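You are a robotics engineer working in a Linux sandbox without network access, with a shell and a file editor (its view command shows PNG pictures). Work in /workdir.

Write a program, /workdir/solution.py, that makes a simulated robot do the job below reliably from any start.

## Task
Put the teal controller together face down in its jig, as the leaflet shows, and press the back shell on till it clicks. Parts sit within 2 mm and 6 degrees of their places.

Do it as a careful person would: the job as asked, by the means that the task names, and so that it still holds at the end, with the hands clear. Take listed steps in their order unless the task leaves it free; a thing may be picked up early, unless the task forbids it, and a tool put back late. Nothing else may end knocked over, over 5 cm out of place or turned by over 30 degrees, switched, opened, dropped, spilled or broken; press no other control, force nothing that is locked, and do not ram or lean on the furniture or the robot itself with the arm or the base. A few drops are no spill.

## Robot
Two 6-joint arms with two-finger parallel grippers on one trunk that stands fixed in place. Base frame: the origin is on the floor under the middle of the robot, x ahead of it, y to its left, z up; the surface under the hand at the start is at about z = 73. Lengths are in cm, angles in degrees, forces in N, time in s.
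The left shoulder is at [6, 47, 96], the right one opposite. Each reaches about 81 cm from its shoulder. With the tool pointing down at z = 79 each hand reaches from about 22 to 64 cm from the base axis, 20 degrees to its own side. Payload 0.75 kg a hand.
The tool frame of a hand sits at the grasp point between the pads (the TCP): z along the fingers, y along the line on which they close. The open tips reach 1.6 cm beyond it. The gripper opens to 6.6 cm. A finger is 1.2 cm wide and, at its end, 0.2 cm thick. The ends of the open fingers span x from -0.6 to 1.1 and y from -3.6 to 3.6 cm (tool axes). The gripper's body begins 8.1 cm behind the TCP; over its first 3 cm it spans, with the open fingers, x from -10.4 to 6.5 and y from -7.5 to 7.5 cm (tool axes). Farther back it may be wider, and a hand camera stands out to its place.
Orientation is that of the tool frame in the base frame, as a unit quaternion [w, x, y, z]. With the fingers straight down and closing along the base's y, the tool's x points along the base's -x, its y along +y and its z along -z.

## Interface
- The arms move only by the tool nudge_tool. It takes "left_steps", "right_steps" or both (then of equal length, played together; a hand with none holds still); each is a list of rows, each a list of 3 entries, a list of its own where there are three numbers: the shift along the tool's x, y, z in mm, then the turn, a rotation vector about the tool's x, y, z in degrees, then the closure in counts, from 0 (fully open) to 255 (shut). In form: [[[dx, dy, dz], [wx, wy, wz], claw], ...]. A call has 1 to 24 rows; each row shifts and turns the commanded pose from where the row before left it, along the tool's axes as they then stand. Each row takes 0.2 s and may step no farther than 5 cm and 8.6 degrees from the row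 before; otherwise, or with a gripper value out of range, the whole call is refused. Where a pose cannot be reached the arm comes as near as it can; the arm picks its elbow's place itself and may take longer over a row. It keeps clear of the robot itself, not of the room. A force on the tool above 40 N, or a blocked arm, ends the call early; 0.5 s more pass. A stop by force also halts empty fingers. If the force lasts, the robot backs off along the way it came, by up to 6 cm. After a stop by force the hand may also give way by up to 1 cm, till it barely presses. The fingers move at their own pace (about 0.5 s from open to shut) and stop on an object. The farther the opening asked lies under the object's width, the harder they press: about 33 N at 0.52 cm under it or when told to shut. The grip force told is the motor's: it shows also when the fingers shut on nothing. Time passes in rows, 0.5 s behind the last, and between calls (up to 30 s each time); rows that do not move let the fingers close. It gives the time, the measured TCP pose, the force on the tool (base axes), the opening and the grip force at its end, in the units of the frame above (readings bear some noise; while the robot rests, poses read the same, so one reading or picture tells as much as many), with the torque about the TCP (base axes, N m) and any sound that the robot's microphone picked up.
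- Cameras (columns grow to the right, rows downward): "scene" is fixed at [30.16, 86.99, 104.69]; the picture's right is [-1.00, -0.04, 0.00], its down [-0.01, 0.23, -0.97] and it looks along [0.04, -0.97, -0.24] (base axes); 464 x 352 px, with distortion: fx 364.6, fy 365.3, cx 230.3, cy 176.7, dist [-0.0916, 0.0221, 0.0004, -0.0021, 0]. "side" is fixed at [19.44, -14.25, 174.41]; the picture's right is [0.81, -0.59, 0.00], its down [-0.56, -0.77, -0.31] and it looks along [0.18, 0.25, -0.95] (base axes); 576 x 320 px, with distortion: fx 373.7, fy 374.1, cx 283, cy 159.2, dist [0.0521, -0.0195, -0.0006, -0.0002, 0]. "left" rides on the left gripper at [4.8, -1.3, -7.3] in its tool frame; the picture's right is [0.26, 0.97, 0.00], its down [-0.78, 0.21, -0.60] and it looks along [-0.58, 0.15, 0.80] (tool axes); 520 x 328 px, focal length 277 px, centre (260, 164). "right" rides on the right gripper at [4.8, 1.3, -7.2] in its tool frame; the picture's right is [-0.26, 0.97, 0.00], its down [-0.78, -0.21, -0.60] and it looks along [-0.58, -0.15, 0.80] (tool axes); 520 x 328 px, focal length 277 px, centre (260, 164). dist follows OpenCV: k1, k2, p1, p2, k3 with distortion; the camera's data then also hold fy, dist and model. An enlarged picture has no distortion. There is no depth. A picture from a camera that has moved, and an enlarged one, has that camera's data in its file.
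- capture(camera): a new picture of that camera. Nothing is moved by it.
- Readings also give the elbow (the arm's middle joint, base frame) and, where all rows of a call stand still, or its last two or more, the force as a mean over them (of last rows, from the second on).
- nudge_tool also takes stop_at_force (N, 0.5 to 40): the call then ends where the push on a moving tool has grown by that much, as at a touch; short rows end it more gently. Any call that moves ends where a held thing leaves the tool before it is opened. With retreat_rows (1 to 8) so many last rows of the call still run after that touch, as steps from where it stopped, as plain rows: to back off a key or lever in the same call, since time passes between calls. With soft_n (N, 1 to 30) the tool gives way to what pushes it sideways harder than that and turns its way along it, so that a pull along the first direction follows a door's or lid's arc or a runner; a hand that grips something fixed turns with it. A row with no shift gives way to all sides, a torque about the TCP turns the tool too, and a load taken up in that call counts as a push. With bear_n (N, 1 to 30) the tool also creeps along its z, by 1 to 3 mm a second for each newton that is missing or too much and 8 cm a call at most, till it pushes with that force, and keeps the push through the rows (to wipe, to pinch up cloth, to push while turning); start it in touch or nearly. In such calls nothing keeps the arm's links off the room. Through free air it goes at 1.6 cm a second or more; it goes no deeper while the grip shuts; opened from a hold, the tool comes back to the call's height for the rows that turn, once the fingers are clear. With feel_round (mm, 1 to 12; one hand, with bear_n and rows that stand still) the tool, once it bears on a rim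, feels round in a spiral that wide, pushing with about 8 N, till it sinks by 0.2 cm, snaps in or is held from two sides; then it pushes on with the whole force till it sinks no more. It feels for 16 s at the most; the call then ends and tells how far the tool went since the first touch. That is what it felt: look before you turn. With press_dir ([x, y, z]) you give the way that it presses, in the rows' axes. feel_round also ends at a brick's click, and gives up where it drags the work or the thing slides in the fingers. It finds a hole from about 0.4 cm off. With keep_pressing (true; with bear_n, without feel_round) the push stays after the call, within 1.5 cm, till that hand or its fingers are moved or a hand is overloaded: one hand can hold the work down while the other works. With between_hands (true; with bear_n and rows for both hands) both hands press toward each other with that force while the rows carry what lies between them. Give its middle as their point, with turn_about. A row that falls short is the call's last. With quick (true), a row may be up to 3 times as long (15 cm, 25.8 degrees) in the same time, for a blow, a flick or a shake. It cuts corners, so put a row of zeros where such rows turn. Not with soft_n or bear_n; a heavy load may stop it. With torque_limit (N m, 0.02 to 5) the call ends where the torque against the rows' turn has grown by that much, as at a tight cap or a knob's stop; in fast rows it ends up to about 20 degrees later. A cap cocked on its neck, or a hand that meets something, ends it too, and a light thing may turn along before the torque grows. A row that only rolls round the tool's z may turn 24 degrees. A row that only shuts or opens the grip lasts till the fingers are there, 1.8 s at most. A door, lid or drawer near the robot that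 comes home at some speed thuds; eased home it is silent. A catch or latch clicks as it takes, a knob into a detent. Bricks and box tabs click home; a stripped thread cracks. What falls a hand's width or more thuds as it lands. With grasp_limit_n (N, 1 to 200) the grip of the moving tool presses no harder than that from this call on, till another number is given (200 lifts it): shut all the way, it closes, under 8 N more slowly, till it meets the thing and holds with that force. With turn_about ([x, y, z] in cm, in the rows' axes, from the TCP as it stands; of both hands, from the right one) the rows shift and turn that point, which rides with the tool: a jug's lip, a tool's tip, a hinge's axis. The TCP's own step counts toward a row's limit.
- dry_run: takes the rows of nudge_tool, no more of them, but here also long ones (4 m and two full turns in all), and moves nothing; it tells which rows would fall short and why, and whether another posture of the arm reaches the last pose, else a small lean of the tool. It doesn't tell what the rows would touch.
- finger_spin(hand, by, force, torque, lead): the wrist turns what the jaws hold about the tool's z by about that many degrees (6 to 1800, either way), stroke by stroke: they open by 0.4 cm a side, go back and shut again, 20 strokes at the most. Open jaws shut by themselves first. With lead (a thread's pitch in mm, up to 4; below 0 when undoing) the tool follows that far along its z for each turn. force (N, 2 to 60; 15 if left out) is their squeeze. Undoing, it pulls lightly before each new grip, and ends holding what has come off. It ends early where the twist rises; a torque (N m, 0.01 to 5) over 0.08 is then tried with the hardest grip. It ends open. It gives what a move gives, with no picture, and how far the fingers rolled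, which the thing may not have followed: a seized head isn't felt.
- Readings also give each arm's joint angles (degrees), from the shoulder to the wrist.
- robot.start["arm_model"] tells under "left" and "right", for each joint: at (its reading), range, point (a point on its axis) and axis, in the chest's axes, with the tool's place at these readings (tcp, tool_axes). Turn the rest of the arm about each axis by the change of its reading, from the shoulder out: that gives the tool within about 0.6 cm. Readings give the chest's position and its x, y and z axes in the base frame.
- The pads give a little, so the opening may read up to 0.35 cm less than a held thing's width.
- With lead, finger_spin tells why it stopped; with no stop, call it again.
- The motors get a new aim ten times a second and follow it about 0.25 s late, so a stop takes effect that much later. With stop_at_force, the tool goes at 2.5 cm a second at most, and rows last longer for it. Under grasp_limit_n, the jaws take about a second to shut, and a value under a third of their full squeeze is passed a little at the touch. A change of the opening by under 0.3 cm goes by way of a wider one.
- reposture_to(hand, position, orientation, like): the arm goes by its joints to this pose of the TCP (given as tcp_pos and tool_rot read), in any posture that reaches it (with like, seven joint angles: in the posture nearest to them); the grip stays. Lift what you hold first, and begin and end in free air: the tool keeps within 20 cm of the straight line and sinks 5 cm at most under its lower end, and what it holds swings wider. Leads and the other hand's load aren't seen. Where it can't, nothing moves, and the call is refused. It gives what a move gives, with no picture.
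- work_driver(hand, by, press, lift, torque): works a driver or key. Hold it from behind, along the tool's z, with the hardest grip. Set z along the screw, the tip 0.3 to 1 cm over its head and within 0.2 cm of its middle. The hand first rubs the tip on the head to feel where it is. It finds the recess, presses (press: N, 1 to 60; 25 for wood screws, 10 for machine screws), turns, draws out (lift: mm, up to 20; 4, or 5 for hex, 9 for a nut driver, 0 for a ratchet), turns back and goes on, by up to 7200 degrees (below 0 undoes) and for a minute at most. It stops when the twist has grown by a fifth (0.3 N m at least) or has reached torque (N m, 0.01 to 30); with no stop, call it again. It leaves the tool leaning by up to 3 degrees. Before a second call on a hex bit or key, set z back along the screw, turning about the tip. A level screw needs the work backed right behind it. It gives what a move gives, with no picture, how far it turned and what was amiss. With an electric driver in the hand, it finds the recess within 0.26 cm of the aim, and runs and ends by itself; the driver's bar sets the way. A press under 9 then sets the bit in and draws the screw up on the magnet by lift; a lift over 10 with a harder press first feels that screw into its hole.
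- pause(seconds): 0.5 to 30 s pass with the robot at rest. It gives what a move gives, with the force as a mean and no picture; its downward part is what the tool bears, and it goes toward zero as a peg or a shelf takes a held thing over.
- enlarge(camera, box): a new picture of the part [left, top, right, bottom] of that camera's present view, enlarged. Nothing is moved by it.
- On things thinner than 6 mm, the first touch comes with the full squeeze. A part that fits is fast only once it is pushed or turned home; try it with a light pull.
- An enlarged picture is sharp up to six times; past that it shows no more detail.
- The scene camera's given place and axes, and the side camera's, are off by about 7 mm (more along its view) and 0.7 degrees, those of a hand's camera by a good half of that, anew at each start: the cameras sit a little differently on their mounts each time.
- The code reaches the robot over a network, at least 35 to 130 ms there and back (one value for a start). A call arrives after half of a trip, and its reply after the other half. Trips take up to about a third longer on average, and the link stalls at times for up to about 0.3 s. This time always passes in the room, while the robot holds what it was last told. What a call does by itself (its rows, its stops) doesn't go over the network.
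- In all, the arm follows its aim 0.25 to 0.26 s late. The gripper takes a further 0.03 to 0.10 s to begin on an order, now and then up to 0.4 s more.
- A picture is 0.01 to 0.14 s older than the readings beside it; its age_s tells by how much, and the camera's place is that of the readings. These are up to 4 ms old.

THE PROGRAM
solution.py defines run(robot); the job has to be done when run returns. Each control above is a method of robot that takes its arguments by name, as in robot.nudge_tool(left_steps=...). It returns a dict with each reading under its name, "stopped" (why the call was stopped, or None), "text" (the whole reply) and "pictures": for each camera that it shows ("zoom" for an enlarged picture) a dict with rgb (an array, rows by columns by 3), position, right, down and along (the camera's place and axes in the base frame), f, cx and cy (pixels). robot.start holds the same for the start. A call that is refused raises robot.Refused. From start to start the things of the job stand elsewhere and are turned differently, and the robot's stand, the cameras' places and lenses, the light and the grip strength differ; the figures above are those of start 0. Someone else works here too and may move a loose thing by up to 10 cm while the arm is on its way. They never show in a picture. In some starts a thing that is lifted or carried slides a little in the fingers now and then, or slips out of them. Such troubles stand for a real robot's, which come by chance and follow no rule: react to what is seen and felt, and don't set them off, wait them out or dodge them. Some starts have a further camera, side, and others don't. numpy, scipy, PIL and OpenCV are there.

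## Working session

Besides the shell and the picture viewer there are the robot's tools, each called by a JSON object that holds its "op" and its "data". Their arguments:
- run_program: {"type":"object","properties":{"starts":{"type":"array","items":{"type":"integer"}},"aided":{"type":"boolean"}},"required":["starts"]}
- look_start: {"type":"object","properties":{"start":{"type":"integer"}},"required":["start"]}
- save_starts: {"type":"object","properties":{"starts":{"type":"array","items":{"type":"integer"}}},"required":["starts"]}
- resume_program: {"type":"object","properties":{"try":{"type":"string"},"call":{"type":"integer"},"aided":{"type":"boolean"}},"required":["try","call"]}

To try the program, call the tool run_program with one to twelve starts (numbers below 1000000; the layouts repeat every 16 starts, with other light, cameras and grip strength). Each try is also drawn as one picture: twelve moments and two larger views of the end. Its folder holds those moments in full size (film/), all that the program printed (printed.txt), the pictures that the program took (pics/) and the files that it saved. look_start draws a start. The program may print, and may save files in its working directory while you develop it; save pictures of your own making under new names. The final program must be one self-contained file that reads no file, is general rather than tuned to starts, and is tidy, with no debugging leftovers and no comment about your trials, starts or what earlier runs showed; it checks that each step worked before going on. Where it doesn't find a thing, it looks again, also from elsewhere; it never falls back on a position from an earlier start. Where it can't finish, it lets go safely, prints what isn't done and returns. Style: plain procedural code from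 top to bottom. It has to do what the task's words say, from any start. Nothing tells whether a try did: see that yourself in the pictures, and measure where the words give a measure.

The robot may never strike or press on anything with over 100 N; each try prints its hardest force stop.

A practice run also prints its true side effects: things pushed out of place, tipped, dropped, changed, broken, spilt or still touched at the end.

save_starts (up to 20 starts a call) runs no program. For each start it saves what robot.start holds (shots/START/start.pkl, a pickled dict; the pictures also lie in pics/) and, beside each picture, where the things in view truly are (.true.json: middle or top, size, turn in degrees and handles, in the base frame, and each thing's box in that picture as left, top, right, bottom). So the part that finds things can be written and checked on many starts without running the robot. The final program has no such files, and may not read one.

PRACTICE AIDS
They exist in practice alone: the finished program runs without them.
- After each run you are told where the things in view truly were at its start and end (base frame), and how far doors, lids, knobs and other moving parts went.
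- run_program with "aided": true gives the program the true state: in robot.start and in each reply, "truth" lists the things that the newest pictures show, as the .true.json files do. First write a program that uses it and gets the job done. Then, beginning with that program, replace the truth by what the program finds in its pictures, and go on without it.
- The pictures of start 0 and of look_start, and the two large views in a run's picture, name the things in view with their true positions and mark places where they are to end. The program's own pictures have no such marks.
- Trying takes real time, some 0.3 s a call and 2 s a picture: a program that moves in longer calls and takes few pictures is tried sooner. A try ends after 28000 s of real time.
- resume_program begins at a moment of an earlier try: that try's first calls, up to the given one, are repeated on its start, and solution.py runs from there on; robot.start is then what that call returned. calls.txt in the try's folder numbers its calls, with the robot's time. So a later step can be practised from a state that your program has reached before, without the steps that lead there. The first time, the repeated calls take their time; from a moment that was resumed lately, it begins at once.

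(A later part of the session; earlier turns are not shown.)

```bash
cd /workdir; ls; wc -l src/*.py; cat src/d_plan.py
```

```text
__pycache__
an1.py
an2.py
an3.py
brief.sh
build.py
built_v1.py
cal1.py
cal2.py
cal2x.py
chk.sh
dev.py
ed.py
exp_hook.py
harness.py
head.txt
hk.py
hk2.py
last.sh
lay.py
lib.py
m1.py
m2.py
m3.py
m4.py
m5.py
m6.py
m7.py
mfit.py
mont.py
n1.py
n2.py
n3.py
n4.py
n5.py
n6.py
n7.py
n8.py
pics
plot.py
rel.py
res.sh
runs
shots
show.sh
solution.py
src
src_bak1
src_bak2
src_bak3
src_bak4
src_bak5
src_bak6
start0
stub.py
sumry.py
t1.py
t10.py
t11.py
t2.py
t20.py
t21.py
t22.py
t23.py
t3.py
t30.py
t31.py
t32.py
t33.py
t34.py
t35.py
t4.py
t40.py
t41.py
t42.py
t43.py
t44.py
t45.py
t46.py
t47.py
t5.py
t6.py
t7.py
t8.py
t9.py
t_j.py
tools.py
v
   311 src/a_motion.py
   205 src/b_models.py
   342 src/c_vision.py
   375 src/d_plan.py
   310 src/e_find.py
   419 src/f_handle.py
   163 src/g_run.py
  2125 total

# ---------------------------------------------------------------- planning

FITTED = {"jig": np.eye(4)}     # pose on the jig of each part that is in; the jig's model takes them up
ROOM = {}       # the mat's pose, the height map of all that stands fixed, the margin kept from it and the jig's moves
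ORIGIN, GRID, SPAN = np.array([0., -75]), 10, (1500, 1000)
DOWN = pose(v=(0, 180, 0))
HOVER = 3.5
PINCH, TIP = (.33, 0, 1.35), (.35, 0, 1.6)      # points between the fingers, in the tool's frame


def grips(width, level, lowest, depth, squeeze, azimuths=(0, 180), spots=((0, 0),), leans=range(-20, 46, 5), best=15, extra=0, fits=True):
    """Tool poses in a thing's frame that pinch it at the height level, leaning about the closing line.

    depth: how far up the finger it is pinched; lowest: the fingertips stay above that; best: the favoured lean;
    extra: added to their cost; fits: the thing can be put into its seat with them, not only carried.
    """
    found = []
    for azimuth, (x, y), lean in itertools.product(azimuths, spots, leans):
        up = depth if abs(lean) > 50 else min(depth, (level - lowest - .5 * abs(np.sin(lean * RAD))) / np.cos(lean * RAD))
        T = flat(x, y, level, azimuth) @ DOWN @ pose(v=(0, lean, 0)) @ pose((.07 * up - .35, 0, up - 1.6))
        cost = ((lean - best) / (20 if lean > best else 16)) ** 2 + .3 * (abs(x) + abs(y) > 0) + extra
        found.append(dict(pose=T, width=width, squeeze=squeeze, cost=cost, fits=fits))
    return found


def button_grips():
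    return (grips(1.4, 1.125, .3, .25, 25, (0,), leans=range(-50, 51, 5), best=10)
            + grips(1.4, 1.125, 0, .25, 25, (0,), leans=range(60, 121, 10), best=80, fits=False)
            + grips(1.4, 1.125, 0, .25, 25, (0,), leans=range(-120, -59, 10), best=-80, fits=False)
            + grips(1.1, .35, 0, .25, 25, (0,), leans=(135, 140, 145, 215, 220, 225), best=180, fits=False))


STEEP, ANY = (-45, -35, -25, 50, 55, 60), range(-60, 61, 10)
GRIPS = {"jig": grips(1.38, 1.45, .8, .4, 30, (90, 270), itertools.product((-4.1, 4.1), (-3.65, 3.65)))
         + grips(1.38, 1.45, .8, .4, 30, spots=((-7.75, 0), (7.75, 0))),
         "front": grips(5.8, .65, .2, .25, 20, spots=((0, 0), (-2, 0), (2, 0))),
         "back": grips(5.8, .55, .15, .25, 20, (0,), ((0, 0), (-2, 0), (2, 0))),
         "sheet": grips(4.4, .08, -.22, .26, 14, spots=((0, 0), (-1.2, 0), (1.2, 0))) + grips(4.4, .08, .03, .3, 14, extra=8),
         "board": grips(4.8, .08, -.2, .24, 20, spots=((0, 0), (-1.2, 0), (1.2, 0))) + grips(4.8, .08, .03, .24, 20, extra=8)
         + grips(4.1, .4, .18, .2, 25, (90, 270), [(-4, 0)], extra=3) + grips(3.08, .4, .18, .2, 25, (90, 270), [(4.2, 0)], extra=3),
         "battery": grips(2.6, .45, .17, .2, 12) + grips(3.6, .65, .45, .2, 12, (90, 270), extra=6)
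         + grips(2.6, .55, .17, .2, 12, leans=STEEP, fits=False) + grips(3.6, .55, .17, .2, 12, (90, 270), leans=ANY, fits=False),
         "motor": grips(1.4, .55, .2, .2, 14) + grips(2.6, .8, .5, .2, 14, (90, 270), extra=6)
         + grips(1.4, .65, .2, .2, 14, leans=STEEP, fits=False) + grips(2.6, .55, .2, .2, 14, (90, 270), leans=ANY, fits=False),
         "key": grips(2.9, 1.125, .3, .28, 25, range(0, 90, 15), leans=range(-30, 6, 5), best=-3)
         + grips(2.9, 1.125, .3, .28, 25, range(0, 90, 15), leans=range(10, 51, 10), best=0, fits=False),
         **{colour: button_grips() for colour in RINGS}}

# part: (what it goes into, its pose there, and the heights above that at which it enters, is surely in and is let go)
SEAT = {"front": ("jig", flat(0, 0, 1.07), .8, .5, .1), "key": ("front", flat(4, 0, -.35), 1.05, .7, .55),
        **{colour: ("front", flat(x, y, -.35), 1.05, .65, .52) for colour, (x, y) in RINGS.items()},
        "sheet": ("front", flat(0, 0, .85), 1.05, .77, .66), "board": ("front", flat(0, 0, 1.2), .7, .42, .42),
        "battery": ("board", flat(-4, 0, .16), .4, .15, .08), "motor": ("board", flat(4.2, 0, .16), .4, .15, .08),
        "back": ("front", flat(0, 0, 1.1), .4, .2, .2)}


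def cells_of(P):
    j, i = np.moveaxis(((P[..., :2] - ORIGIN) * GRID).astype(int), -1, 0)
    return np.clip(i, 0, SPAN[0] - 1), np.clip(j, 0, SPAN[1] - 1)


def lay_ground(mat, leaflet=(-60, 60)):
    """The table, the mat, the robot's platform and, as a slope behind the mat between two of its x, the leaflet."""
    X, Y = np.meshgrid(*[ORIGIN[k] + np.arange(SPAN[1 - k]) / GRID for k in (0, 1)])
    x, y, _ = np.moveaxis(apply(inv(mat), np.dstack([X, Y, X])), -1, 0)
    slope = np.clip((y - 16.5) * 1.45, 0, 27) * ((x > leaflet[0]) & (x < leaflet[1]) | (y > 22))
    ground = np.where((abs(x) < 36) & (abs(y) < 16), MAT_TOP, TABLE_TOP + slope)
    ROOM.update(mat=mat, ground=np.where(X < 17, 88, ground).astype(np.float32))


def obstacles(without=None, also=()):
    """Height maps of all but one thing, widened by 0.1, 0.4 and 1.5 cm. also: (name, pose) of things to come."""
    H = ROOM["ground"].copy()
    for name, T in (*PLACE.items(), *also):
        if name not in (without, ARM["left"]["load"], ARM["right"]["load"]) and STATUS.get(name) != "lost":
            P = apply(T, MODEL[name]["skin"])
            np.maximum.at(H, cells_of(P), P[:, 2].astype(np.float32))
    return [cv2.dilate(H, np.ones((n, n))) for n in (3, 9, 31)]


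BODY = np.array([[x, y, z] for x, z in ((6.5, -6.5), (6.5, -9), (2, -5.5), (-2, -5.5), (-4, -8.1), (-7, -9.5), (-10.4, -10.8), (-10.4, -14))
                 for y in np.linspace(-7.5, 7.5, 7)] + list(itertools.product((-4, 4), (-4, 4), (-14, -18, -22))))


def clearance(tools, points, heights, margins=0):
    """Least height of the tool's points over a height map, for each tool pose."""
    P = points @ np.swapaxes(tools[..., :3, :3], -1, -2) + tools[..., None, :3, 3]
    return (P[..., 2] - heights[cells_of(P)] - margins).min(-1)


def finger_clearance(tools, openings, heights):
    """The same for the fingers, less a margin that grows from their tips up, where no camera guides them."""
    points = np.vstack([finger_points(min(opening, FULL_OPEN)) for opening in openings])
    return clearance(tools, points, heights, np.maximum(-.35 * points[:, 2], 0))


def strain(hand, tools):
    """How awkward the tool poses are for the arm; infinite where it can't take them."""
    q = joints_for(hand, tools)
    margin = np.minimum(q - LOW, HIGH - q)
    cost = (np.maximum(50 - q[..., 2], 0) / 11) ** 2 + (np.maximum(q[..., 2] - 125, 0) / 10) ** 2
    cost += (np.maximum(15 - margin, 0) ** 2 / 100 + np.maximum(6 - margin, 0) ** 2 / 2).sum(-1)
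    return np.where((margin > 0).all(-1), cost, np.inf)


def twins(name, T):
    """The poses in which the thing looks the same as in T."""
    return T[..., None, :, :] @ np.array([flat(0, 0, 0, a) for a in range(0, 360, MODEL[name]["period"] or 15)])


def nearest_twin(name, T, like):
    return min(twins(name, T), key=lambda twin: norm(turn_of(like[:3, :3].T @ twin[:3, :3])))


def cramp(tools, width, maps):
    """How awkward the room makes the tool poses for fingers that hold this width; infinite where they don't fit."""
    tight, loose = (finger_clearance(tools, (width, width + .6), heights) for heights in maps[:2])
    clear = (tight > 0) & (clearance(tools, BODY, maps[2]) > .5)
    return (tools[:, 2, 1] / .15) ** 2 + np.where(clear, np.clip(-3 * loose, 0, 1.5), np.inf)


def grip_costs(hand, name, T, choices, maps=None):
    """Cost of having the thing at the pose(s) T in each of the grips, for each of its twins."""
    tools = twins(name, T)[..., None, :, :] @ np.array([g["pose"] for g in choices])
    cost = strain(hand, tools) + strain(hand, raised(tools, HOVER + 1)) / 4
    if maps is not None:
        for width in {g["width"] for g in choices}:
            which = np.isfinite(cost) & [g["width"] == width for g in choices]
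            cost[which] += cramp(tools[which], width, maps)
    return cost


def fitting(name):
    return [g for g in GRIPS[name] if g["fits"]]


def least_cost(name, T, choices, maps=None):
    """Cost of the best way of having the thing in a hand at the pose(s) T."""
    own = [g["cost"] for g in choices]
    return np.min([(grip_costs(hand, name, T, choices, maps) + own).min((-2, -1)) for hand in HANDS], 0)


def best_move(name, start, goal, maps, choices, hands=HANDS):
    """The cheapest way of taking the thing from start to goal in one hand: (cost, hand, grip, start's twin)."""
    moves = []
    for hand in hands:
        take, give = (grip_costs(hand, name, T, choices, maps) for T in (start, goal))
        cost = take + give.min(0) + [g["cost"] for g in choices]
        twin, k = np.unravel_index(cost.argmin(), cost.shape)
        moves.append((cost[twin, k], hand, choices[k], twins(name, start)[twin]))
    return min(moves, key=lambda move: move[0])


def free_mat(name, poses, maps, gap):
    """Which of the level poses leave the thing on the bare mat, with a gap all round."""
    free = cv2.distanceTransform((abs(maps[0] - MAT_TOP) < .05).astype(np.uint8), cv2.DIST_L2, 5) / GRID
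    a, b, _ = MODEL[name]["size"]
    spine = at(np.linspace([b - a, 0], [a - b, 0], 5), 0)
    return clearance(poses * [[1], [1], [0], [1]], spine, -free) > b + gap


def resting_places(name, maps, lying):
    """Poses in which the thing could be put down on a free part of the mat, upright or on its side."""
    yaws = range(0, 360 if lying else MODEL[name]["period"] or 1, 15)
    poses = np.array([ROOM["mat"] @ flat(x, y, 0, yaw) for x in range(-32, 33, 2) for y in range(-14, 15) for yaw in yaws])
    poses = poses[free_mat(name, poses, maps, 1 + lying)]
    poses = np.random.default_rng(0).permutation(poses)[:2500]
    return poses @ pose((0, 0, MODEL[name]["size"][0]), (0, 90, 0)) if lying else poses


def plan_stop(name, start, maps, choices, holder=None, lying=False):
    """The best move from start to a resting place on the way to the seat: (cost, hand, grip, start's twin, place).

    holder: the hand that has the thing already.
    """
    goal, stops = raised(goal_of(name), SEAT[name][4]), resting_places(name, maps, lying)

    def leg(T, choices):
        least = np.full(len(stops), np.inf)
        for hand in HANDS:
            for grip, cost in zip(choices, grip_costs(hand, name, T, choices, maps).min(0)):
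                if np.isfinite(cost):
                    least = np.minimum(least, grip_costs(hand, name, stops, [grip]).min((1, 2)) + cost + grip["cost"])
        return least

    onward = np.minimum(leg(goal, fitting(name)), 25 + least_cost(name, stops, fitting(name)[::7]))
    rough = grip_costs(holder, name, stops, choices).min((1, 2)) if holder else leg(start, choices)
    rough = rough + onward + .01 * norm(stops[:, :2, 3] - start[:2, 3], axis=1)
    plans = [(np.inf, None, None, None, None)]
    for k in np.argsort(rough)[:200]:
        if np.isfinite(rough[k]) and np.isfinite([plan[0] for plan in plans]).sum() < 12:
            first = best_move(name, stops[k] if holder else start, stops[k], maps, choices, [holder] if holder else HANDS)
            second = min(best_move(name, stops[k], goal, maps, fitting(name))[0], 25 + least_cost(name, stops[k], fitting(name), maps))
            plans.append((first[0] + second + (9 if name in ("sheet", "board") else 4), *first[1:], stops[k]))
    best = min(plans, key=lambda plan: plan[0])
    if np.isinf(best[0]) and name in RINGS and not lying:
        return plan_stop(name, start, maps, choices, holder, True)
    return best


def on_ground(name, T):
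    """The pose T, raised if it reaches into the ground."""
    skin = apply(T, MODEL[name]["skin"])
    return raised(T, max(np.median(ROOM["ground"][cells_of(skin)]) - skin[:, 2].min(), 0))


def plan_move(name):
    """The part's next move toward its seat: (cost, hand, grip, the pose it is taken at, a resting place or None)."""
    start, goal, maps = on_ground(name, PLACE[name]), raised(goal_of(name), SEAT[name][4]), obstacles(name)
    if distance_to_seat(name) < 1.5 and not is_small(name):     # the fingers pass the jig there as they did when they let go
        start = raised(start, max(goal[2, 3] + .15 - start[2, 3], 0))
    direct = best_move(name, start, goal, maps, fitting(name)) + (None,)
    return direct if direct[0] <= 6 else min(direct, plan_stop(name, start, maps, GRIPS[name]), key=lambda plan: plan[0])


def seat_in_jig(name):
    """Where the part sits on the jig, or will."""
    return FITTED[name] if name in FITTED else seat_in_jig(SEAT[name][0]) @ SEAT[name][1]


def goal_of(name):
    return PLACE["jig"] @ seat_in_jig(name)


def distance_to_seat(name):
    return norm((PLACE[name] - goal_of(name))[:2, 3])


def hemmed_in(name):
    """Whether the loose part will be much harder to take once the jig is full."""
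    now, later = (least_cost(name, on_ground(name, PLACE[name]), GRIPS[name], obstacles(name, also))
                  for also in ((), [("back", goal_of("back"))]))
    return later > now + 3


def handier_place():
    """A pose near the one that the jig was found in from which its seats are much easier to reach, or None."""
    now, home = (flat(*T[:2, 3], MAT_TOP, yaw_of(T)) for T in (PLACE["jig"], ROOM["home"]))
    poses = np.array([now] + [pose((x, y, 0)) @ home @ flat(0, 0, 0, yaw) for x in range(-3, 4) for y in range(-3, 4)
                              for yaw in range(-18, 19, 6) if np.hypot(x, y) < 3.7])
    cost, maps = np.array([norm(twist(inv(now) @ T) * [1, 1, 0, 0, 0, .2]) / 2 for T in poses]), obstacles()
    for name in SEAT:
        if name not in FITTED:
            choices, seat = fitting(name), raised(seat_in_jig(name), SEAT[name][4])
            own = np.array([g["cost"] + cramp(twins(name, PLACE["jig"] @ seat) @ g["pose"], g["width"], maps) for g in choices]).T
            cost += np.minimum(np.min([(grip_costs(hand, name, poses @ seat, choices) + own).min((1, 2)) for hand in HANDS], 0), 25)
    gain = (cost[0] - cost) * (clearance(poses, MODEL["jig"]["skin"][::7] * [1, 1, 0], obstacles("jig")[1]) > -.1)
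    log("JIG GAIN", gain.max(), twist(inv(now) @ poses[gain.argmax()]), cost[gain.argmax()])
    return poses[gain.argmax()] if gain.max() > 12 else None


def fingertip_poses(point):
    """Tool poses that have the tip of the shut fingers at the point."""
    return np.array([flat(*point, azimuth) @ DOWN @ pose(v=(0, lean, 0)) @ pose(-np.array(TIP))
                     for azimuth in range(0, 360, 15) for lean in range(-30, 46, 5)])


def plan_shove(name):
    """How to push a thing to where it is easier to take: (cost, hand, first and last tool pose, its new pose)."""
    T = on_ground(name, PLACE[name])
    maps, with_it = obstacles(name), obstacles()
    skin, middle, upright = apply(T, MODEL[name]["skin"]), centre(name, T), fingertip_poses((0, 0, 0))
    climb = .8 if 10 < tilt_of(T) < 45 else .2      # a thing that leans on a step can be pushed up it
    plans = [(np.inf, None, None, None, None)]
    for angle, length in itertools.product(range(0, 360, 20), (3, 6, 10)):
        way, side, _ = turn([0, 0, angle]).T
        end = flat(*(middle + way * length)[:2], MAT_TOP, yaw_of(T)) if tilt_of(T) < 45 else pose(way * length) @ T
        swept = np.array([pose(way * s) for s in np.arange(1, length)])
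        if clearance(swept, skin[::5], maps[0]).min() < -climb or not free_mat(name, flat(*end[:3, 3], yaw_of(T)), maps, .8):
            continue
        strip = skin[abs((skin - middle) @ side) < .5]
        rear = strip[strip @ way < (strip @ way).min() + .3]
        edge = np.r_[(middle + way * ((rear - middle) @ way).min())[:2], rear[:, 2].mean() - .1]
        onward = least_cost(name, end, GRIPS[name], maps) + length / 3
        for hand, gap in itertools.product(HANDS, (1, 1.8, 2.6)) if np.isfinite(onward) else ():
            first = pose(edge - way * gap) @ upright
            last = pose(way * (gap + length - .6)) @ first
            cost = onward + gap + strain(hand, first) + strain(hand, raised(first, HOVER)) + strain(hand, last) + 10 * (1 + first[:, 2, 2])
            k = np.flatnonzero(np.isfinite(cost))
            for tools, heights in ((first, with_it), (last, maps), (pose(way * (gap + length) / 2) @ first, maps)):
                k = k[(finger_clearance(tools[k], [0], heights[0]) > 0) & (clearance(tools[k], BODY, heights[2]) > .5)]
            plans += [(cost[i], hand, first[i], last[i], end) for i in k]
    return min(plans, key=lambda plan: plan[0])


# ---------------------------------------------------------------- moving

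def follow(robot, hand, path, pace=3.0, claw=None):
    """Runs along a path of joint readings, each joint commanded ahead by its friction."""
    arm = ARM[hand]
    if not path:
        raise Mishap
    way = np.tanh(np.diff([arm["q"], *path], axis=0) / .1)
    aims = np.array([arm["q"], *path]) + arm["sag"] + np.r_[way[:1], way] * DRAG
    send(robot, hand, aims, pace, claw)
    learn_sag(hand, way[-1].round(), .7)


def line(hand, start, end):
    """Joint readings along the straight way between two tool poses, as far as it can be reached."""
    shift, spin = end[:3, 3] - start[:3, 3], turn_of(end[:3, :3] @ start[:3, :3].T)
    count = int(norm(shift) / 2) + 1
    poses = [pose(start[:3, 3] + shift * k / count, spin * k / count) @ pose(v=turn_of(start[:3, :3])) for k in range(1, count + 1)]
    return [q for q in joints_for(hand, np.array(poses)) if q[2] > LOW[2] - 5]


def lift(robot, hand, height, pace=1.0):
    now = tool_at(hand)
    follow(robot, hand, line(hand, now, raised(now, height)) or [ARM[hand]["q"] - [0, height, 0, 0, 0, 0]], pace)


def hand_points(hand):
    """Points of the fingers, the gripper's body and what it holds, in the tool's frame."""
    points = [finger_points(FULL_OPEN), finger_points(1.4), BODY]
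    if ARM[hand]["load"]:
        points.append(apply(ARM[hand]["held"], MODEL[ARM[hand]["load"]]["skin"][::23]))
    return np.vstack(points)


def travel(robot, hand, target, claw=None):
    """Goes to a tool pose in free air, as low as is safe."""
    if np.isnan(joints_for(hand, target)).any():
        raise Mishap
    now, heights = tool_at(hand), obstacles()[2]
    points, ways = hand_points(hand), []
    for rise in (0, 2, 4, 7, 11, 16):
        ends = np.array([raised(now, rise), raised(target, rise)])
        a, b = joints_for(hand, ends)
        if rise == 0 or a[2] > LOW[2] < b[2]:
            shares = np.linspace(0, 1, int(abs(b - a).max() / 4) + 2)
            plain = a + shares[:, None] * (b - a)
            tools = np.array([tool_at(hand, q) for q in plain])
            tools[:, 2, 3] = np.interp(shares, (0, 1), ends[:, 2, 3])
            level = joints_for(hand, tools)
            middle = np.where((level > LOW).all(1, keepdims=True) & (level < HIGH).all(1, keepdims=True), level, plain)
            room = clearance(np.array([tool_at(hand, q) for q in middle]), points, heights).min()
            path = line(hand, now, ends[0]) + list(middle[1:]) + line(hand, ends[1], target) if rise else list(middle[1:])
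            ways.append((room, path))
            if room > ROOM["margin"]:
                break
    follow(robot, hand, max(ways, key=lambda way: way[0])[1], 3.0, claw)
    resync(hand)


def set_fingers(robot, hand, opening, **options):
    send(robot, hand, [ARM[hand]["aim"]], claw=claw_for(opening), **options)


def park(robot, hand):
    spot = flat(28, 40 if hand == "left" else -40, 100) @ DOWN
    if norm(tool_at(hand)[:3, 3] - spot[:3, 3]) > 5:
        travel(robot, hand, spot)


def make_room(robot, hand):
    park(robot, HANDS[hand == "left"])


def viewpoints(hand, point, distances, slants, high=.28):
    """Tool poses from which the point shows clear of the fingers, with their joint readings and their strain.

    high: how far above the picture's middle it shows.
    """
    sight = mount(hand)[:3, :3] @ [0, -high, np.sqrt(1 - high ** 2)]
    upright = pose(v=np.cross(sight, [0, 0, 1]) / norm(sight[:2]) * np.arccos(sight[2]) / RAD) @ pose(-mount(hand)[:3, 3])
    rolls = np.array([DOWN @ flat(0, 0, 0, roll) @ upright for roll in range(0, 360, 30)])
    eyes = np.array([flat(*point, azimuth) @ pose(v=(0, slant, 0)) @ pose((0, 0, distance))
                     for azimuth in range(0, 360, 24) for slant in slants for distance in distances])
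    tools = (eyes[:, None] @ rolls).reshape(-1, 4, 4)
    tools = tools[(strain(hand, tools) < 3) & (tools[:, 2, 2] < -.7)]
    tools = tools[clearance(tools, hand_points(hand), obstacles()[2]) > ROOM["margin"] + 1.5]
    if not len(tools):
        raise Mishap
    return tools, joints_for(hand, tools), strain(hand, tools)
```

```bash
cd /workdir; cat src/f_handle.py
```

```text
# ---------------------------------------------------------------- handling

def widest_opening(name, tool, width):
    heights = obstacles(name)[1]
    for extra in (1.6, 1.1):
        opening = min(width + extra, FULL_OPEN)
        if finger_clearance(tool, [opening], heights) > 0:
            return opening
    return min(width + .7, FULL_OPEN)


def approach(robot, hand, name, grip, start):
    """Brings the open fingers round the thing. Returns False where it turns out to lie otherwise than planned."""
    spin = pose(v=turn_of(PLACE[name][:3, :3].T @ start[:3, :3]))

    def tool():
        T = PLACE[name] @ spin
        is_round = name in RINGS or name == "key"
        return T @ flat(0, 0, 0, twist(inv(T) @ start)[5] * is_round) @ grip["pose"]

    make_room(robot, hand)
    planned = tool()
    travel(robot, hand, raised(planned, HOVER), claw_for(widest_opening(name, planned, grip["width"])))
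    if not examine(robot, hand, name, PLACE[name]):
        STATUS[name] = "lost"
        return False
    change = twist(inv(planned) @ tool())
    if norm(change[:3]) > 2 or norm(change[3:]) > 12 or np.isinf(strain(hand, tool())):
        log("lies otherwise", change)
        return False
    tips = apply(tool(), finger_points(grip["width"]))[:, 2].min()
    top = apply(PLACE[name], MODEL[name]["skin"])[:, 2].max()
    settle(robot, hand, raised(tool(), np.clip(top - tips, 0, 1.3) + .3), (.3, .15, .3, 2.5), PINCH)
    if not examine(robot, hand, name, PLACE[name], .6):
        lift(robot, hand, HOVER)
        return False
    settled = settle(robot, hand, tool(), (.12, .05 if name in RINGS else .1, .07, 2), PINCH)
    if name in ("sheet", "board") and clearance(tool(), finger_points(grip["width"]), ROOM["ground"]) < .1:
        sink(robot, hand, .4)
    return settled


def check_load(robot, hand):
    """Looks how the hand's load sits in the fingers, and notes that. Returns whether it showed there."""
    arm = ARM[hand]
    name, tool = arm["load"], tool_at(hand)
    pinched = apply(inv(arm["gripped"]), PINCH)

    def look(angles, slack, reach):
        poses = [tool @ pose(PINCH, (0, angle, 0)) @ pose(-np.array(PINCH)) @ arm["held"] for angle in angles]
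        found = glance(robot, hand, name, [(turned(name, T, 4), slack, .04 * (len(poses) > 1)) for T in poses], reach, .6)
        if found:       # it can't move along the closing line, and any other long way needs a clear sighting
            spot = apply(inv(tool) @ found["pose"], pinched)
            if abs(spot[1]) < .35 and (found["quality"] > .72 or norm(spot - apply(arm["held"], pinched)) < .35):
                return found
        return None

    tilt = .4 if name in RINGS or name == "motor" else 2
    found = look([0], [.2, .2, .2, tilt, tilt, 6], .3)
    if not found or found["quality"] < .8 and not is_small(name):
        found = max(found, look([0, -13, 13, -26, 26, -40, 40], [.5, .5, .5, 6, 6, 10], 1.2), key=lambda f: f["quality"] if f else 0)
    if found:
        held = inv(tool_at(hand, found["view"]["q"])) @ found["pose"]
        if is_small(name):      # a picture tells the distance of a small thing less well than the grip did
            ray = (PINCH - mount(hand)[:3, 3]) / norm(PINCH - mount(hand)[:3, 3])
            held = pose(-ray * np.clip(.7 * ray @ (apply(held, pinched) - PINCH), -.2, .2)) @ held
        if name == "key" and arm["held"] is not arm["gripped"]:     # only the first look has bare mat behind its cross
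            held = held @ flat(0, 0, 0, -yaw_of(inv(arm["held"]) @ held))
        log("held change", twist(inv(arm["held"]) @ held), "opening", arm["opening"])
        arm["held"] = held
    return bool(found)


def work_free(robot, hand, opening):
    """Opens the fingers inside the front shell and raises them bit by bit, till they can spread without wedging in it."""
    arm = ARM[hand]

    def spreads_to(opening):
        set_fingers(robot, hand, opening)
        log("OPENED" if arm["opening"] > opening - .12 else "WEDGED", "%.2f" % opening, arm["opening"], tool_at(hand)[:3, 3])
        return arm["opening"] > opening - .12

    if spreads_to(opening):
        lift(robot, hand, .6)
    for _ in range(4):
        if spreads_to(arm["width"] + .95):
            return
        set_fingers(robot, hand, max(arm["opening"] - .15, arm["width"] + .05))
        lift(robot, hand, .6)


def let_go(robot, hand, status="loose", rise=HOVER):
    """Opens the fingers a little and draws them off upward."""
    arm, name = ARM[hand], ARM[hand]["load"]
    note_release(hand, status)
    if distance_to_seat(name) < 1.5 and name in ("sheet", "board", *RINGS):
        work_free(robot, hand, arm["width"] + .6 if name in RINGS else arm["opening"] + .34)
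    else:
        set_fingers(robot, hand, arm["width"] + .6)
    lift(robot, hand, rise)


def pick(robot, hand, name, grip, start):
    """Takes the thing up, and puts it back if it slides to the fingertips. Returns whether the hand holds it."""
    arm, before = ARM[hand], PLACE[name]
    askew = name == "back" and distance_to_seat(name) < 1.5
    if not approach(robot, hand, name, grip, start):
        return False
    if askew:       # the shell hides the jig, which was last seen together with it
        relative = twist(inv(before) @ PLACE["jig"])
        PLACE["jig"] = flat(*PLACE[name][:3, 3], yaw_of(PLACE[name])) @ flat(*relative[:3], yaw_of(inv(before) @ PLACE["jig"]))
    set_fingers(robot, hand, 0, grasp_limit_n=grip["squeeze"])
    held = nearest_twin(name, inv(tool_at(hand)) @ PLACE[name], inv(grip["pose"]))
    held[1, 3] = inv(grip["pose"])[1, 3]
    log("shut", arm["opening"], STATE["last"][hand + "_finger_force"], "grip error", twist(grip["pose"] @ held))
    arm.update(load=name, held=held, gripped=held, width=grip["width"])
    if name in ("sheet", "board") and abs(PLACE[name][2, 3] - MAT_TOP - .9) < .35 and distance_to_seat(name) > 8:
        np.maximum.at(ROOM["ground"], cells_of(apply(PLACE[name], MODEL[name]["skin"] * [1, .6, 0])), MAT_TOP + .9)
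    if abs(arm["opening"] - grip["width"] + .1) < .45:
        lift(robot, hand, 1.5)
        if check_load(robot, hand) and apply(arm["held"] @ inv(held), PINCH)[2] < PINCH[2] + .4:
            return True
        lift(robot, hand, PLACE[name][2, 3] - (tool_at(hand) @ arm["held"])[2, 3])
    let_go(robot, hand)
    return False


def put_down(robot, hand):
    """Sets the held thing down where it can be taken up again in a better grip, or else where it was taken from."""
    arm, name = ARM[hand], ARM[hand]["load"]
    lift(robot, hand, 1)
    grip = dict(pose=inv(arm["held"]) @ pose((0, 0, -1)), width=arm["width"], cost=0)
    stop = plan_stop(name, tool_at(hand) @ arm["held"], obstacles(), [grip], hand)[4]
    log("STOP", stop if stop is None else stop[:3, 3])
    stop = on_ground(name, PLACE[name]) if stop is None else stop
    stop = twins(name, stop)[grip_costs(hand, name, stop, [grip], obstacles()).argmin()]
    travel(robot, hand, raised(stop, 2.5) @ inv(arm["held"]))
    check_load(robot, hand)
    settle(robot, hand, raised(stop, .5) @ inv(arm["held"]), (.4, .4, .2, 3), arm["held"][:3, 3])
    sink(robot, hand, .9)
    ease(robot, hand)
    log("put down at", (tool_at(hand) @ arm["held"])[:3, 3])
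    let_go(robot, hand)


def shove(robot, name, dearest):
    """Pushes a thing that is hard to take to where it isn't. Returns False where all ways to cost more than dearest."""
    cost, hand, first, last, end = plan_shove(name)
    log("SHOVE", name, cost, hand, dearest)
    if cost >= dearest:
        return False
    before = PLACE[name]
    make_room(robot, hand)
    travel(robot, hand, raised(first, HOVER), claw=250)
    examine(robot, hand, name, before)
    shift = pose(centre(name, PLACE[name]) - centre(name, before))
    settle(robot, hand, shift @ raised(first, .5), (.3, .3, .2, 3), TIP)
    settle(robot, hand, shift @ first, (.3, .3, .1, 3), TIP)
    follow(robot, hand, line(hand, tool_at(hand), shift @ last), .6)
    PLACE[name], STATUS[name] = shift @ end, "lost"
    follow(robot, hand, line(hand, tool_at(hand), pose((first - last)[:3, 3] / 5 + [0, 0, HOVER]) @ tool_at(hand)), 1)
    return True


def slide_jig(robot, goal):
    """Slides the jig to a pose nearby, by one of its posts. Returns whether it set about it."""
    shell = (7.05, 2.95, max(MODEL["jig"]["size"][2], 2.5))
    choices = [g for g in GRIPS["jig"] if not (abs(apply(g["pose"], finger_points(2))) < shell).all(1).any()]
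    cost, hand, grip, start = best_move("jig", on_ground("jig", PLACE["jig"]), goal, obstacles("jig"), choices)
    if np.isinf(cost):
        return False
    grip["cost"] += 1
    ROOM["slides"] += 1
    if approach(robot, hand, "jig", grip, start):
        set_fingers(robot, hand, 0, grasp_limit_n=grip["squeeze"])
        move = flat(*goal[:2, 3], 0, yaw_of(goal)) @ inv(flat(*PLACE["jig"][:2, 3], 0, yaw_of(PLACE["jig"])))
        before = tool_at(hand)
        with suppress(Mishap):
            follow(robot, hand, line(hand, before, move @ before), .5)
        PLACE["jig"] = ROOM["left at"] = tool_at(hand) @ inv(before) @ PLACE["jig"]
        set_fingers(robot, hand, grip["width"] + 1)
        lift(robot, hand, HOVER)
        look_aslant(robot, hand, centre("jig", PLACE["jig"]))
        if not examine(robot, hand, "jig", PLACE["jig"], 3):
            STATUS["jig"] = "lost"
        log("DRAGGED", twist(inv(goal) @ PLACE["jig"]))
    return True


def vantage(hand, over):
    """A tool pose near over from which the jig shows past the hand's load, and the load not against its seat."""
    view = dict(wide_view(hand), opening=ARM[hand]["opening"])
    view["free"] = unhidden(view)
    hide_load(view)
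    P = apply(PLACE["jig"], MODEL["jig"]["skin"][::97])
    shifts = np.array(list(itertools.product(range(-12, 13, 2), range(-12, 13, 2), (0, 2, 5))))
    shifts = shifts[norm(shifts[:, :2], axis=1) > 2.5]
    tools = np.array([pose(shift) @ over for shift in shifts])
    share = np.array([in_sight(view, apply(inv(T @ mount(hand)), P), ()).mean() for T in tools])
    cost = strain(hand, tools) / 2 + norm(shifts, axis=1) / 2 + 40 * np.maximum(.55 - share, 0)
    return tools[(cost + 99 * (clearance(tools, hand_points(hand), obstacles()[2]) < 1)).argmin()]


def sight_jig_again(robot, hand, reach=2, spin=8):
    """Looks whether the jig stands about where it stood, and notes its pose."""
    guesses = turned("jig", levelled("jig", PLACE["jig"]), spin)
    found = glance(robot, hand, "jig", [(guesses, [.5, .5, .1, .2, .2, 2], 0)], reach, .5)
    if not found or found["seen"] < (.67 if reach < 5 else .75):
        return False
    log("jig change", twist(inv(PLACE["jig"]) @ found["pose"]))
    PLACE["jig"] = found["pose"]
    return True


def sight_seat(robot, hand, name):
    """Refines the pose of what the held part goes into, from just above it. Returns whether it showed."""
    view = snap(robot, hand, corners(name, goal_of(name), 2.5))
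    hide_load(view)
    holder, T = SEAT[name][0], inv(camera(view)) @ PLACE["jig"]
    T, seen, share, _ = fit(view, MODEL["jig"], T, [.1, .1, .05, .2, .2, .5], .2)
    shown(view, MODEL["jig"], T, "seat change %s seen %.2f share %.2f" % (twist(inv(PLACE["jig"]) @ camera(view) @ T), seen, share))
    if is_small(name):
        own = dict(MODEL["jig"], edges=apply(FITTED[holder], MODEL[holder]["edges"]))
        T = fit(view, own, T, [.04, .04, .03, .2, .2, .4], .05)[0]
    if seen > .62:
        PLACE["jig"] = camera(view) @ T
    return seen > .62 or share < .03


def downhill(hand):
    """The way that the load goes, per degree, when only the shoulder lowers the arm."""
    return hand_jacobian(hand, ARM[hand]["held"][:3, 3] if ARM[hand]["load"] else TIP)[:3, 1]


def sink(robot, hand, depth):
    """Lowers the load by the shoulder alone, which stops at a light touch."""
    slide(robot, hand, np.array([0, -depth / downhill(hand)[2], 0, 0, 0, 0]), .5, free=False)


def rub(robot, hand, shift, radius, depth):
    """Circles the load about a point that lies shift (x, y) away, bearing down lightly as if to sink by depth."""
    arm = ARM[hand]
    J = hand_jacobian(hand, arm["held"][:3, 3]) * [1, 0, 0, 1, 1, 1] * np.array([1, 1, .3, .05, .05, .1])[:, None]
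    sideways = np.linalg.solve(J.T @ J + np.eye(6) * 1e-4, J.T)[:, :2]
    path = np.vstack([circle(*shift, radius, 8), circle(*shift, radius / 2, 4), shift]) @ sideways.T
    aims = arm["q"] + arm["sag"] + path + np.sign(np.diff(path, axis=0, prepend=0).round(3)) * DRAG
    send(robot, hand, aims + [0, DRAG[1] - depth / downhill(hand)[2], 0, 0, 0, 0])


def feel_in(robot, hand, name, spin):
    """Lowers the held part onto its seat, again and again till it goes in. Returns whether it did."""
    arm, (_, _, entry, inside, release) = ARM[hand], SEAT[name]
    point = arm["held"][:3, 3]

    def off():
        return (tool_at(hand) @ arm["held"] - goal_of(name))[:3, 3]

    def move_to(height, centring):
        shift = np.r_[-centring * off()[:2], height - off()[2], 0, 0, 0]
        slide(robot, hand, np.linalg.solve(hand_jacobian(hand, point), shift), .5, free=False)

    for dither in ((0, 0), (0, 0), (.12, 0), (-.12, 0), (0, .07), (0, -.07)):
        if not sight_seat(robot, hand, name):
            return False
        way, aside = downhill(hand), turn([0, 0, yaw_of(tool_at(hand))])[:, :2] @ dither
        above = pose(way * .3 / way[2] + aside) @ raised(goal_of(name) @ spin, entry) @ inv(arm["held"])
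        settle(robot, hand, above, (.06, .06, .12, 1.5 if is_small(name) else .6), point, way)
        log("before", off() - [0, 0, entry])
        sink(robot, hand, off()[2] - entry + .4)
        log("after", off() - [0, 0, entry], arm["force"])
        if off()[2] > entry - .12 and name != "key":
            rub(robot, hand, -off()[:2], .1, off()[2] - entry + .45)
            log("rubbed", off() - [0, 0, entry], arm["force"])
        for _ in range(2):
            if inside - .03 < off()[2] < entry - .1:
                move_to(min(release, inside - .15), .7)
                log("further", off() - [0, 0, entry], arm["force"])
        if off()[2] < inside and sight_seat(robot, hand, name) and off()[2] < inside + .05 and norm(off()[:2]) < .35:
            log("seen at", off() - [0, 0, entry])
            for _ in range(3):
                if off()[2] > release + .12 or off()[2] < release - .08 and name in ("sheet", "board"):
                    move_to(release, 0)
            log("down", off() - [0, 0, entry], arm["force"])
            return True
        sink(robot, hand, off()[2] - entry - .35)
    return False


def hook_on(robot, hand, spin):
    """Sets the back shell down a little beyond its place with its far corner low, draws it against the tabs and levels it."""
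    arm, goal, way = ARM[hand], goal_of("back") @ spin, downhill(hand)
    point, far = arm["held"][:3, 3], np.sign(goal[:3, :2].T @ (goal[:3, 3] - SHOULDER[hand]))

    def tool(beyond, slope, yaw):
        return goal @ pose(np.r_[far * [.2, .27], .3] * beyond, (-2.5 * far[1] * slope, 1.3 * far[0] * slope, yaw)) @ inv(arm["held"])

    if not settle(robot, hand, pose(way * .35 / way[2]) @ tool(1, 1, 0), (.1, .1, .12, .7), point, way):
        return False
    log("above", twist(inv(goal) @ tool_at(hand) @ arm["held"]), far)
    sink(robot, hand, .6)
    log("sunk", twist(inv(goal) @ tool_at(hand) @ arm["held"]), arm["force"])
    CLICKS.clear()
    for slope, along, across, down in ((1, 1.5, 3, 2), (1, 3, 3, 2), (.7, 3, 3, 2), (.35, 3, 3, 2), (0, 3, 3, 2), (0, -1.5, -1.5, 3), (0, 0, 0, 8)):
        if not CLICKS:
            lead = arm["sag"] + bearing(hand, point, goal[:3, :3] @ [-far[0] * along, -far[1] * across, -down])
            send(robot, hand, np.repeat([joints_for(hand, tool(0, slope, yaw)) + lead for yaw in (1.2, -1.2, 0)], 2, 0), give=6)
            log("stroke", twist(inv(goal) @ tool_at(hand) @ arm["held"]), arm["force"])
    ease(robot, hand)
    return True


def insert(robot, hand, name):
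    """Carries the held part to its seat and lets it go in there. Returns whether it did."""
    arm, (_, _, entry, _, release) = ARM[hand], SEAT[name]

    def tool(height):
        return raised(goal_of(name) @ spin, entry + height) @ inv(arm["held"])

    for _ in range(3):
        grip = dict(pose=inv(arm["held"]), width=arm["width"])
        cost = grip_costs(hand, name, raised(goal_of(name), release), [grip], obstacles())[:, 0]
        cost = np.minimum(cost, 50 + grip_costs(hand, name, goal_of(name), [grip])[:, 0])
        spin = twins(name, np.eye(4))[cost.argmin()]
        if np.isinf(cost.min()):
            return False
        if name != "back" or distance_to_seat(name) > 1.5:
            travel(robot, hand, vantage(hand, tool(2.5)))
            if not check_load(robot, hand):
                return False
            last = PLACE["jig"]
            if not sight_jig_again(robot, hand):
                if not (sight_jig_again(robot, hand, 12, 45) or search(robot, "jig")):
                    return False
                log("REGAINED", twist(inv(last) @ PLACE["jig"]))
                make_room(robot, hand)
                if norm(twist(inv(last) @ PLACE["jig"]) * [1, 1, 0, 0, 0, .2]) > .8:
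                    continue
                PLACE["jig"] = last
        travel(robot, hand, tool(2))
        checkpoint("over " + name)
        settle(robot, hand, tool(.6), (.2, .2, .25, 2), arm["held"][:3, 3])
        if hook_on(robot, hand, spin) if name == "back" else feel_in(robot, hand, name, spin):
            let_go(robot, hand, "laid", 2.5)
            return True
        lift(robot, hand, 2)
        if is_small(name):      # it may sit askew in the fingers, which pictures hardly show
            break
    return False


def sight_in_seat(robot, hand, name):
    """Finds the jig and then the part at its seat, from where the hand is. Returns the part's sighting or None."""
    seat = inv(PLACE["jig"]) @ nearest_twin(name, goal_of(name), PLACE[name])
    view, whole = snap(robot, hand, corners("jig", PLACE["jig"], 1)), joined(MODEL["jig"], MODEL[name], seat)
    own = dict(whole, edges=whole["edges"][:-len(MODEL[name]["edges"])])
    T, seen, share = max((fit(view, own, inv(camera(view)) @ PLACE["jig"] @ pose(shift), [.4, .4, .3, 1, 1, 2], .3)[:3]
                          for shift in at(np.r_[[[0, 0]], circle(0, 0, .4, 6)], 0)), key=lambda f: f[1])
    shown(view, own, T, "under %s seen %.2f share %.2f" % (twist(inv(PLACE["jig"]) @ camera(view) @ T), seen, share))
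    if seen < .6:
        return None
    PLACE["jig"] = camera(view) @ T
    goal = PLACE["jig"] @ seat
    amiss = [raised(goal, h) for h in (.3, .7)]
    if is_small(name):
        amiss += [raised(goal, SEAT[name][2] - .3) @ pose(v=tip) for tip in at(np.r_[circle(0, 0, 24, 6), circle(0, 0, 46, 8)], 0)]
    return glance(robot, hand, name, [(turned(name, goal, 3), [.1, .1, .05, .5, .5, 4], 0)]
                  + [([T], [.2, .2, .3, 8, 8, 4], .04) for T in amiss], .4, .6)


def check_seat(robot, name):
    """Looks whether the part sits right, from a second side if in doubt; if so it becomes a part of the jig."""
    hand, eyes = min(HANDS, key=lambda hand: norm((tool_at(hand) - PLACE["jig"])[:3, 3])), []
    for _ in range(2):
        look_aslant(robot, hand, (centre(name, goal_of(name)) + centre("jig", PLACE["jig"])) / 2, eyes)
        eyes.append((tool_at(hand) @ mount(hand))[:3, 3])
        found = sight_in_seat(robot, hand, name)
        if not found:
            continue
        # Distance is the least sure part of a sighting, so the part is slid along the line of sight to its seat's height.
        PLACE[name], ray = found["pose"], centre(name, found["pose"]) - eyes[-1]
        goal = nearest_twin(name, goal_of(name), PLACE[name])
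        high = (inv(goal) @ PLACE[name])[2, 3]
        miss = twist(inv(goal) @ pose(-ray * high / ray[2]) @ PLACE[name])
        log("SEATED", name, miss, "%.2f" % high, STATE["truth"].get(name, {}).get("foot_top_z"), STATE["truth"].get(name, {}).get("tilt"))
        if found["seen"] > (.75 if name in RINGS else .72) and norm(miss[:2]) < (.22 if is_small(name) else .3) and abs(high) < .35 and norm(miss[3:5]) < 4 + 3 * (name == "back"):
            seat = inv(PLACE["jig"]) @ goal
            return fix_on_jig(name, seat @ flat(*miss[:2], 0, miss[5]) if name in ("sheet", "board") else seat)
    STATUS[name] = "loose" if found else "lost"


def fix_on_jig(name, seat):
    FITTED[name], STATUS[name], MODEL["jig"] = seat, "fitted", joined(MODEL["jig"], MODEL[name], seat)
    del PLACE[name]


def take_off_jig(name, status):
    """Makes a part count as a thing of its own again."""
    PLACE[name], STATUS[name], MODEL["jig"] = goal_of(name), status, jig_model()
    del FITTED[name]
    for other in list(FITTED)[1:]:
        MODEL["jig"] = joined(MODEL["jig"], MODEL[other], FITTED[other])


def press(robot, point, force):
    """Presses on a point from above with shut fingers."""
    tools = fingertip_poses(point)
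    costs = [strain(hand, tools) + strain(hand, raised(tools, HOVER)) / 4 + 30 * (1 + tools[:, 2, 2])
             + norm(joints_for(hand, tools) - ARM[hand]["q"], axis=1) / 100 for hand in HANDS]
    k, best = np.unravel_index(np.nan_to_num(costs, nan=np.inf).argmin(), (2, len(tools)))
    hand, tool, arm = HANDS[k], tools[best], ARM[HANDS[k]]
    make_room(robot, hand)
    travel(robot, hand, raised(tool, 2), claw=250)
    settle(robot, hand, raised(tool, .5), (.3, .3, .2, 3), TIP)
    sink(robot, hand, .9)
    for share in (.3, .7, 1, 0):
        send(robot, hand, [arm["q"] + arm["sag"] + bearing(hand, TIP, [0, 0, -force * share])], .5, give=9)
        log("PRESS", share * force, apply(tool_at(hand), TIP) - point, arm["force"])
    lift(robot, hand, HOVER)
```

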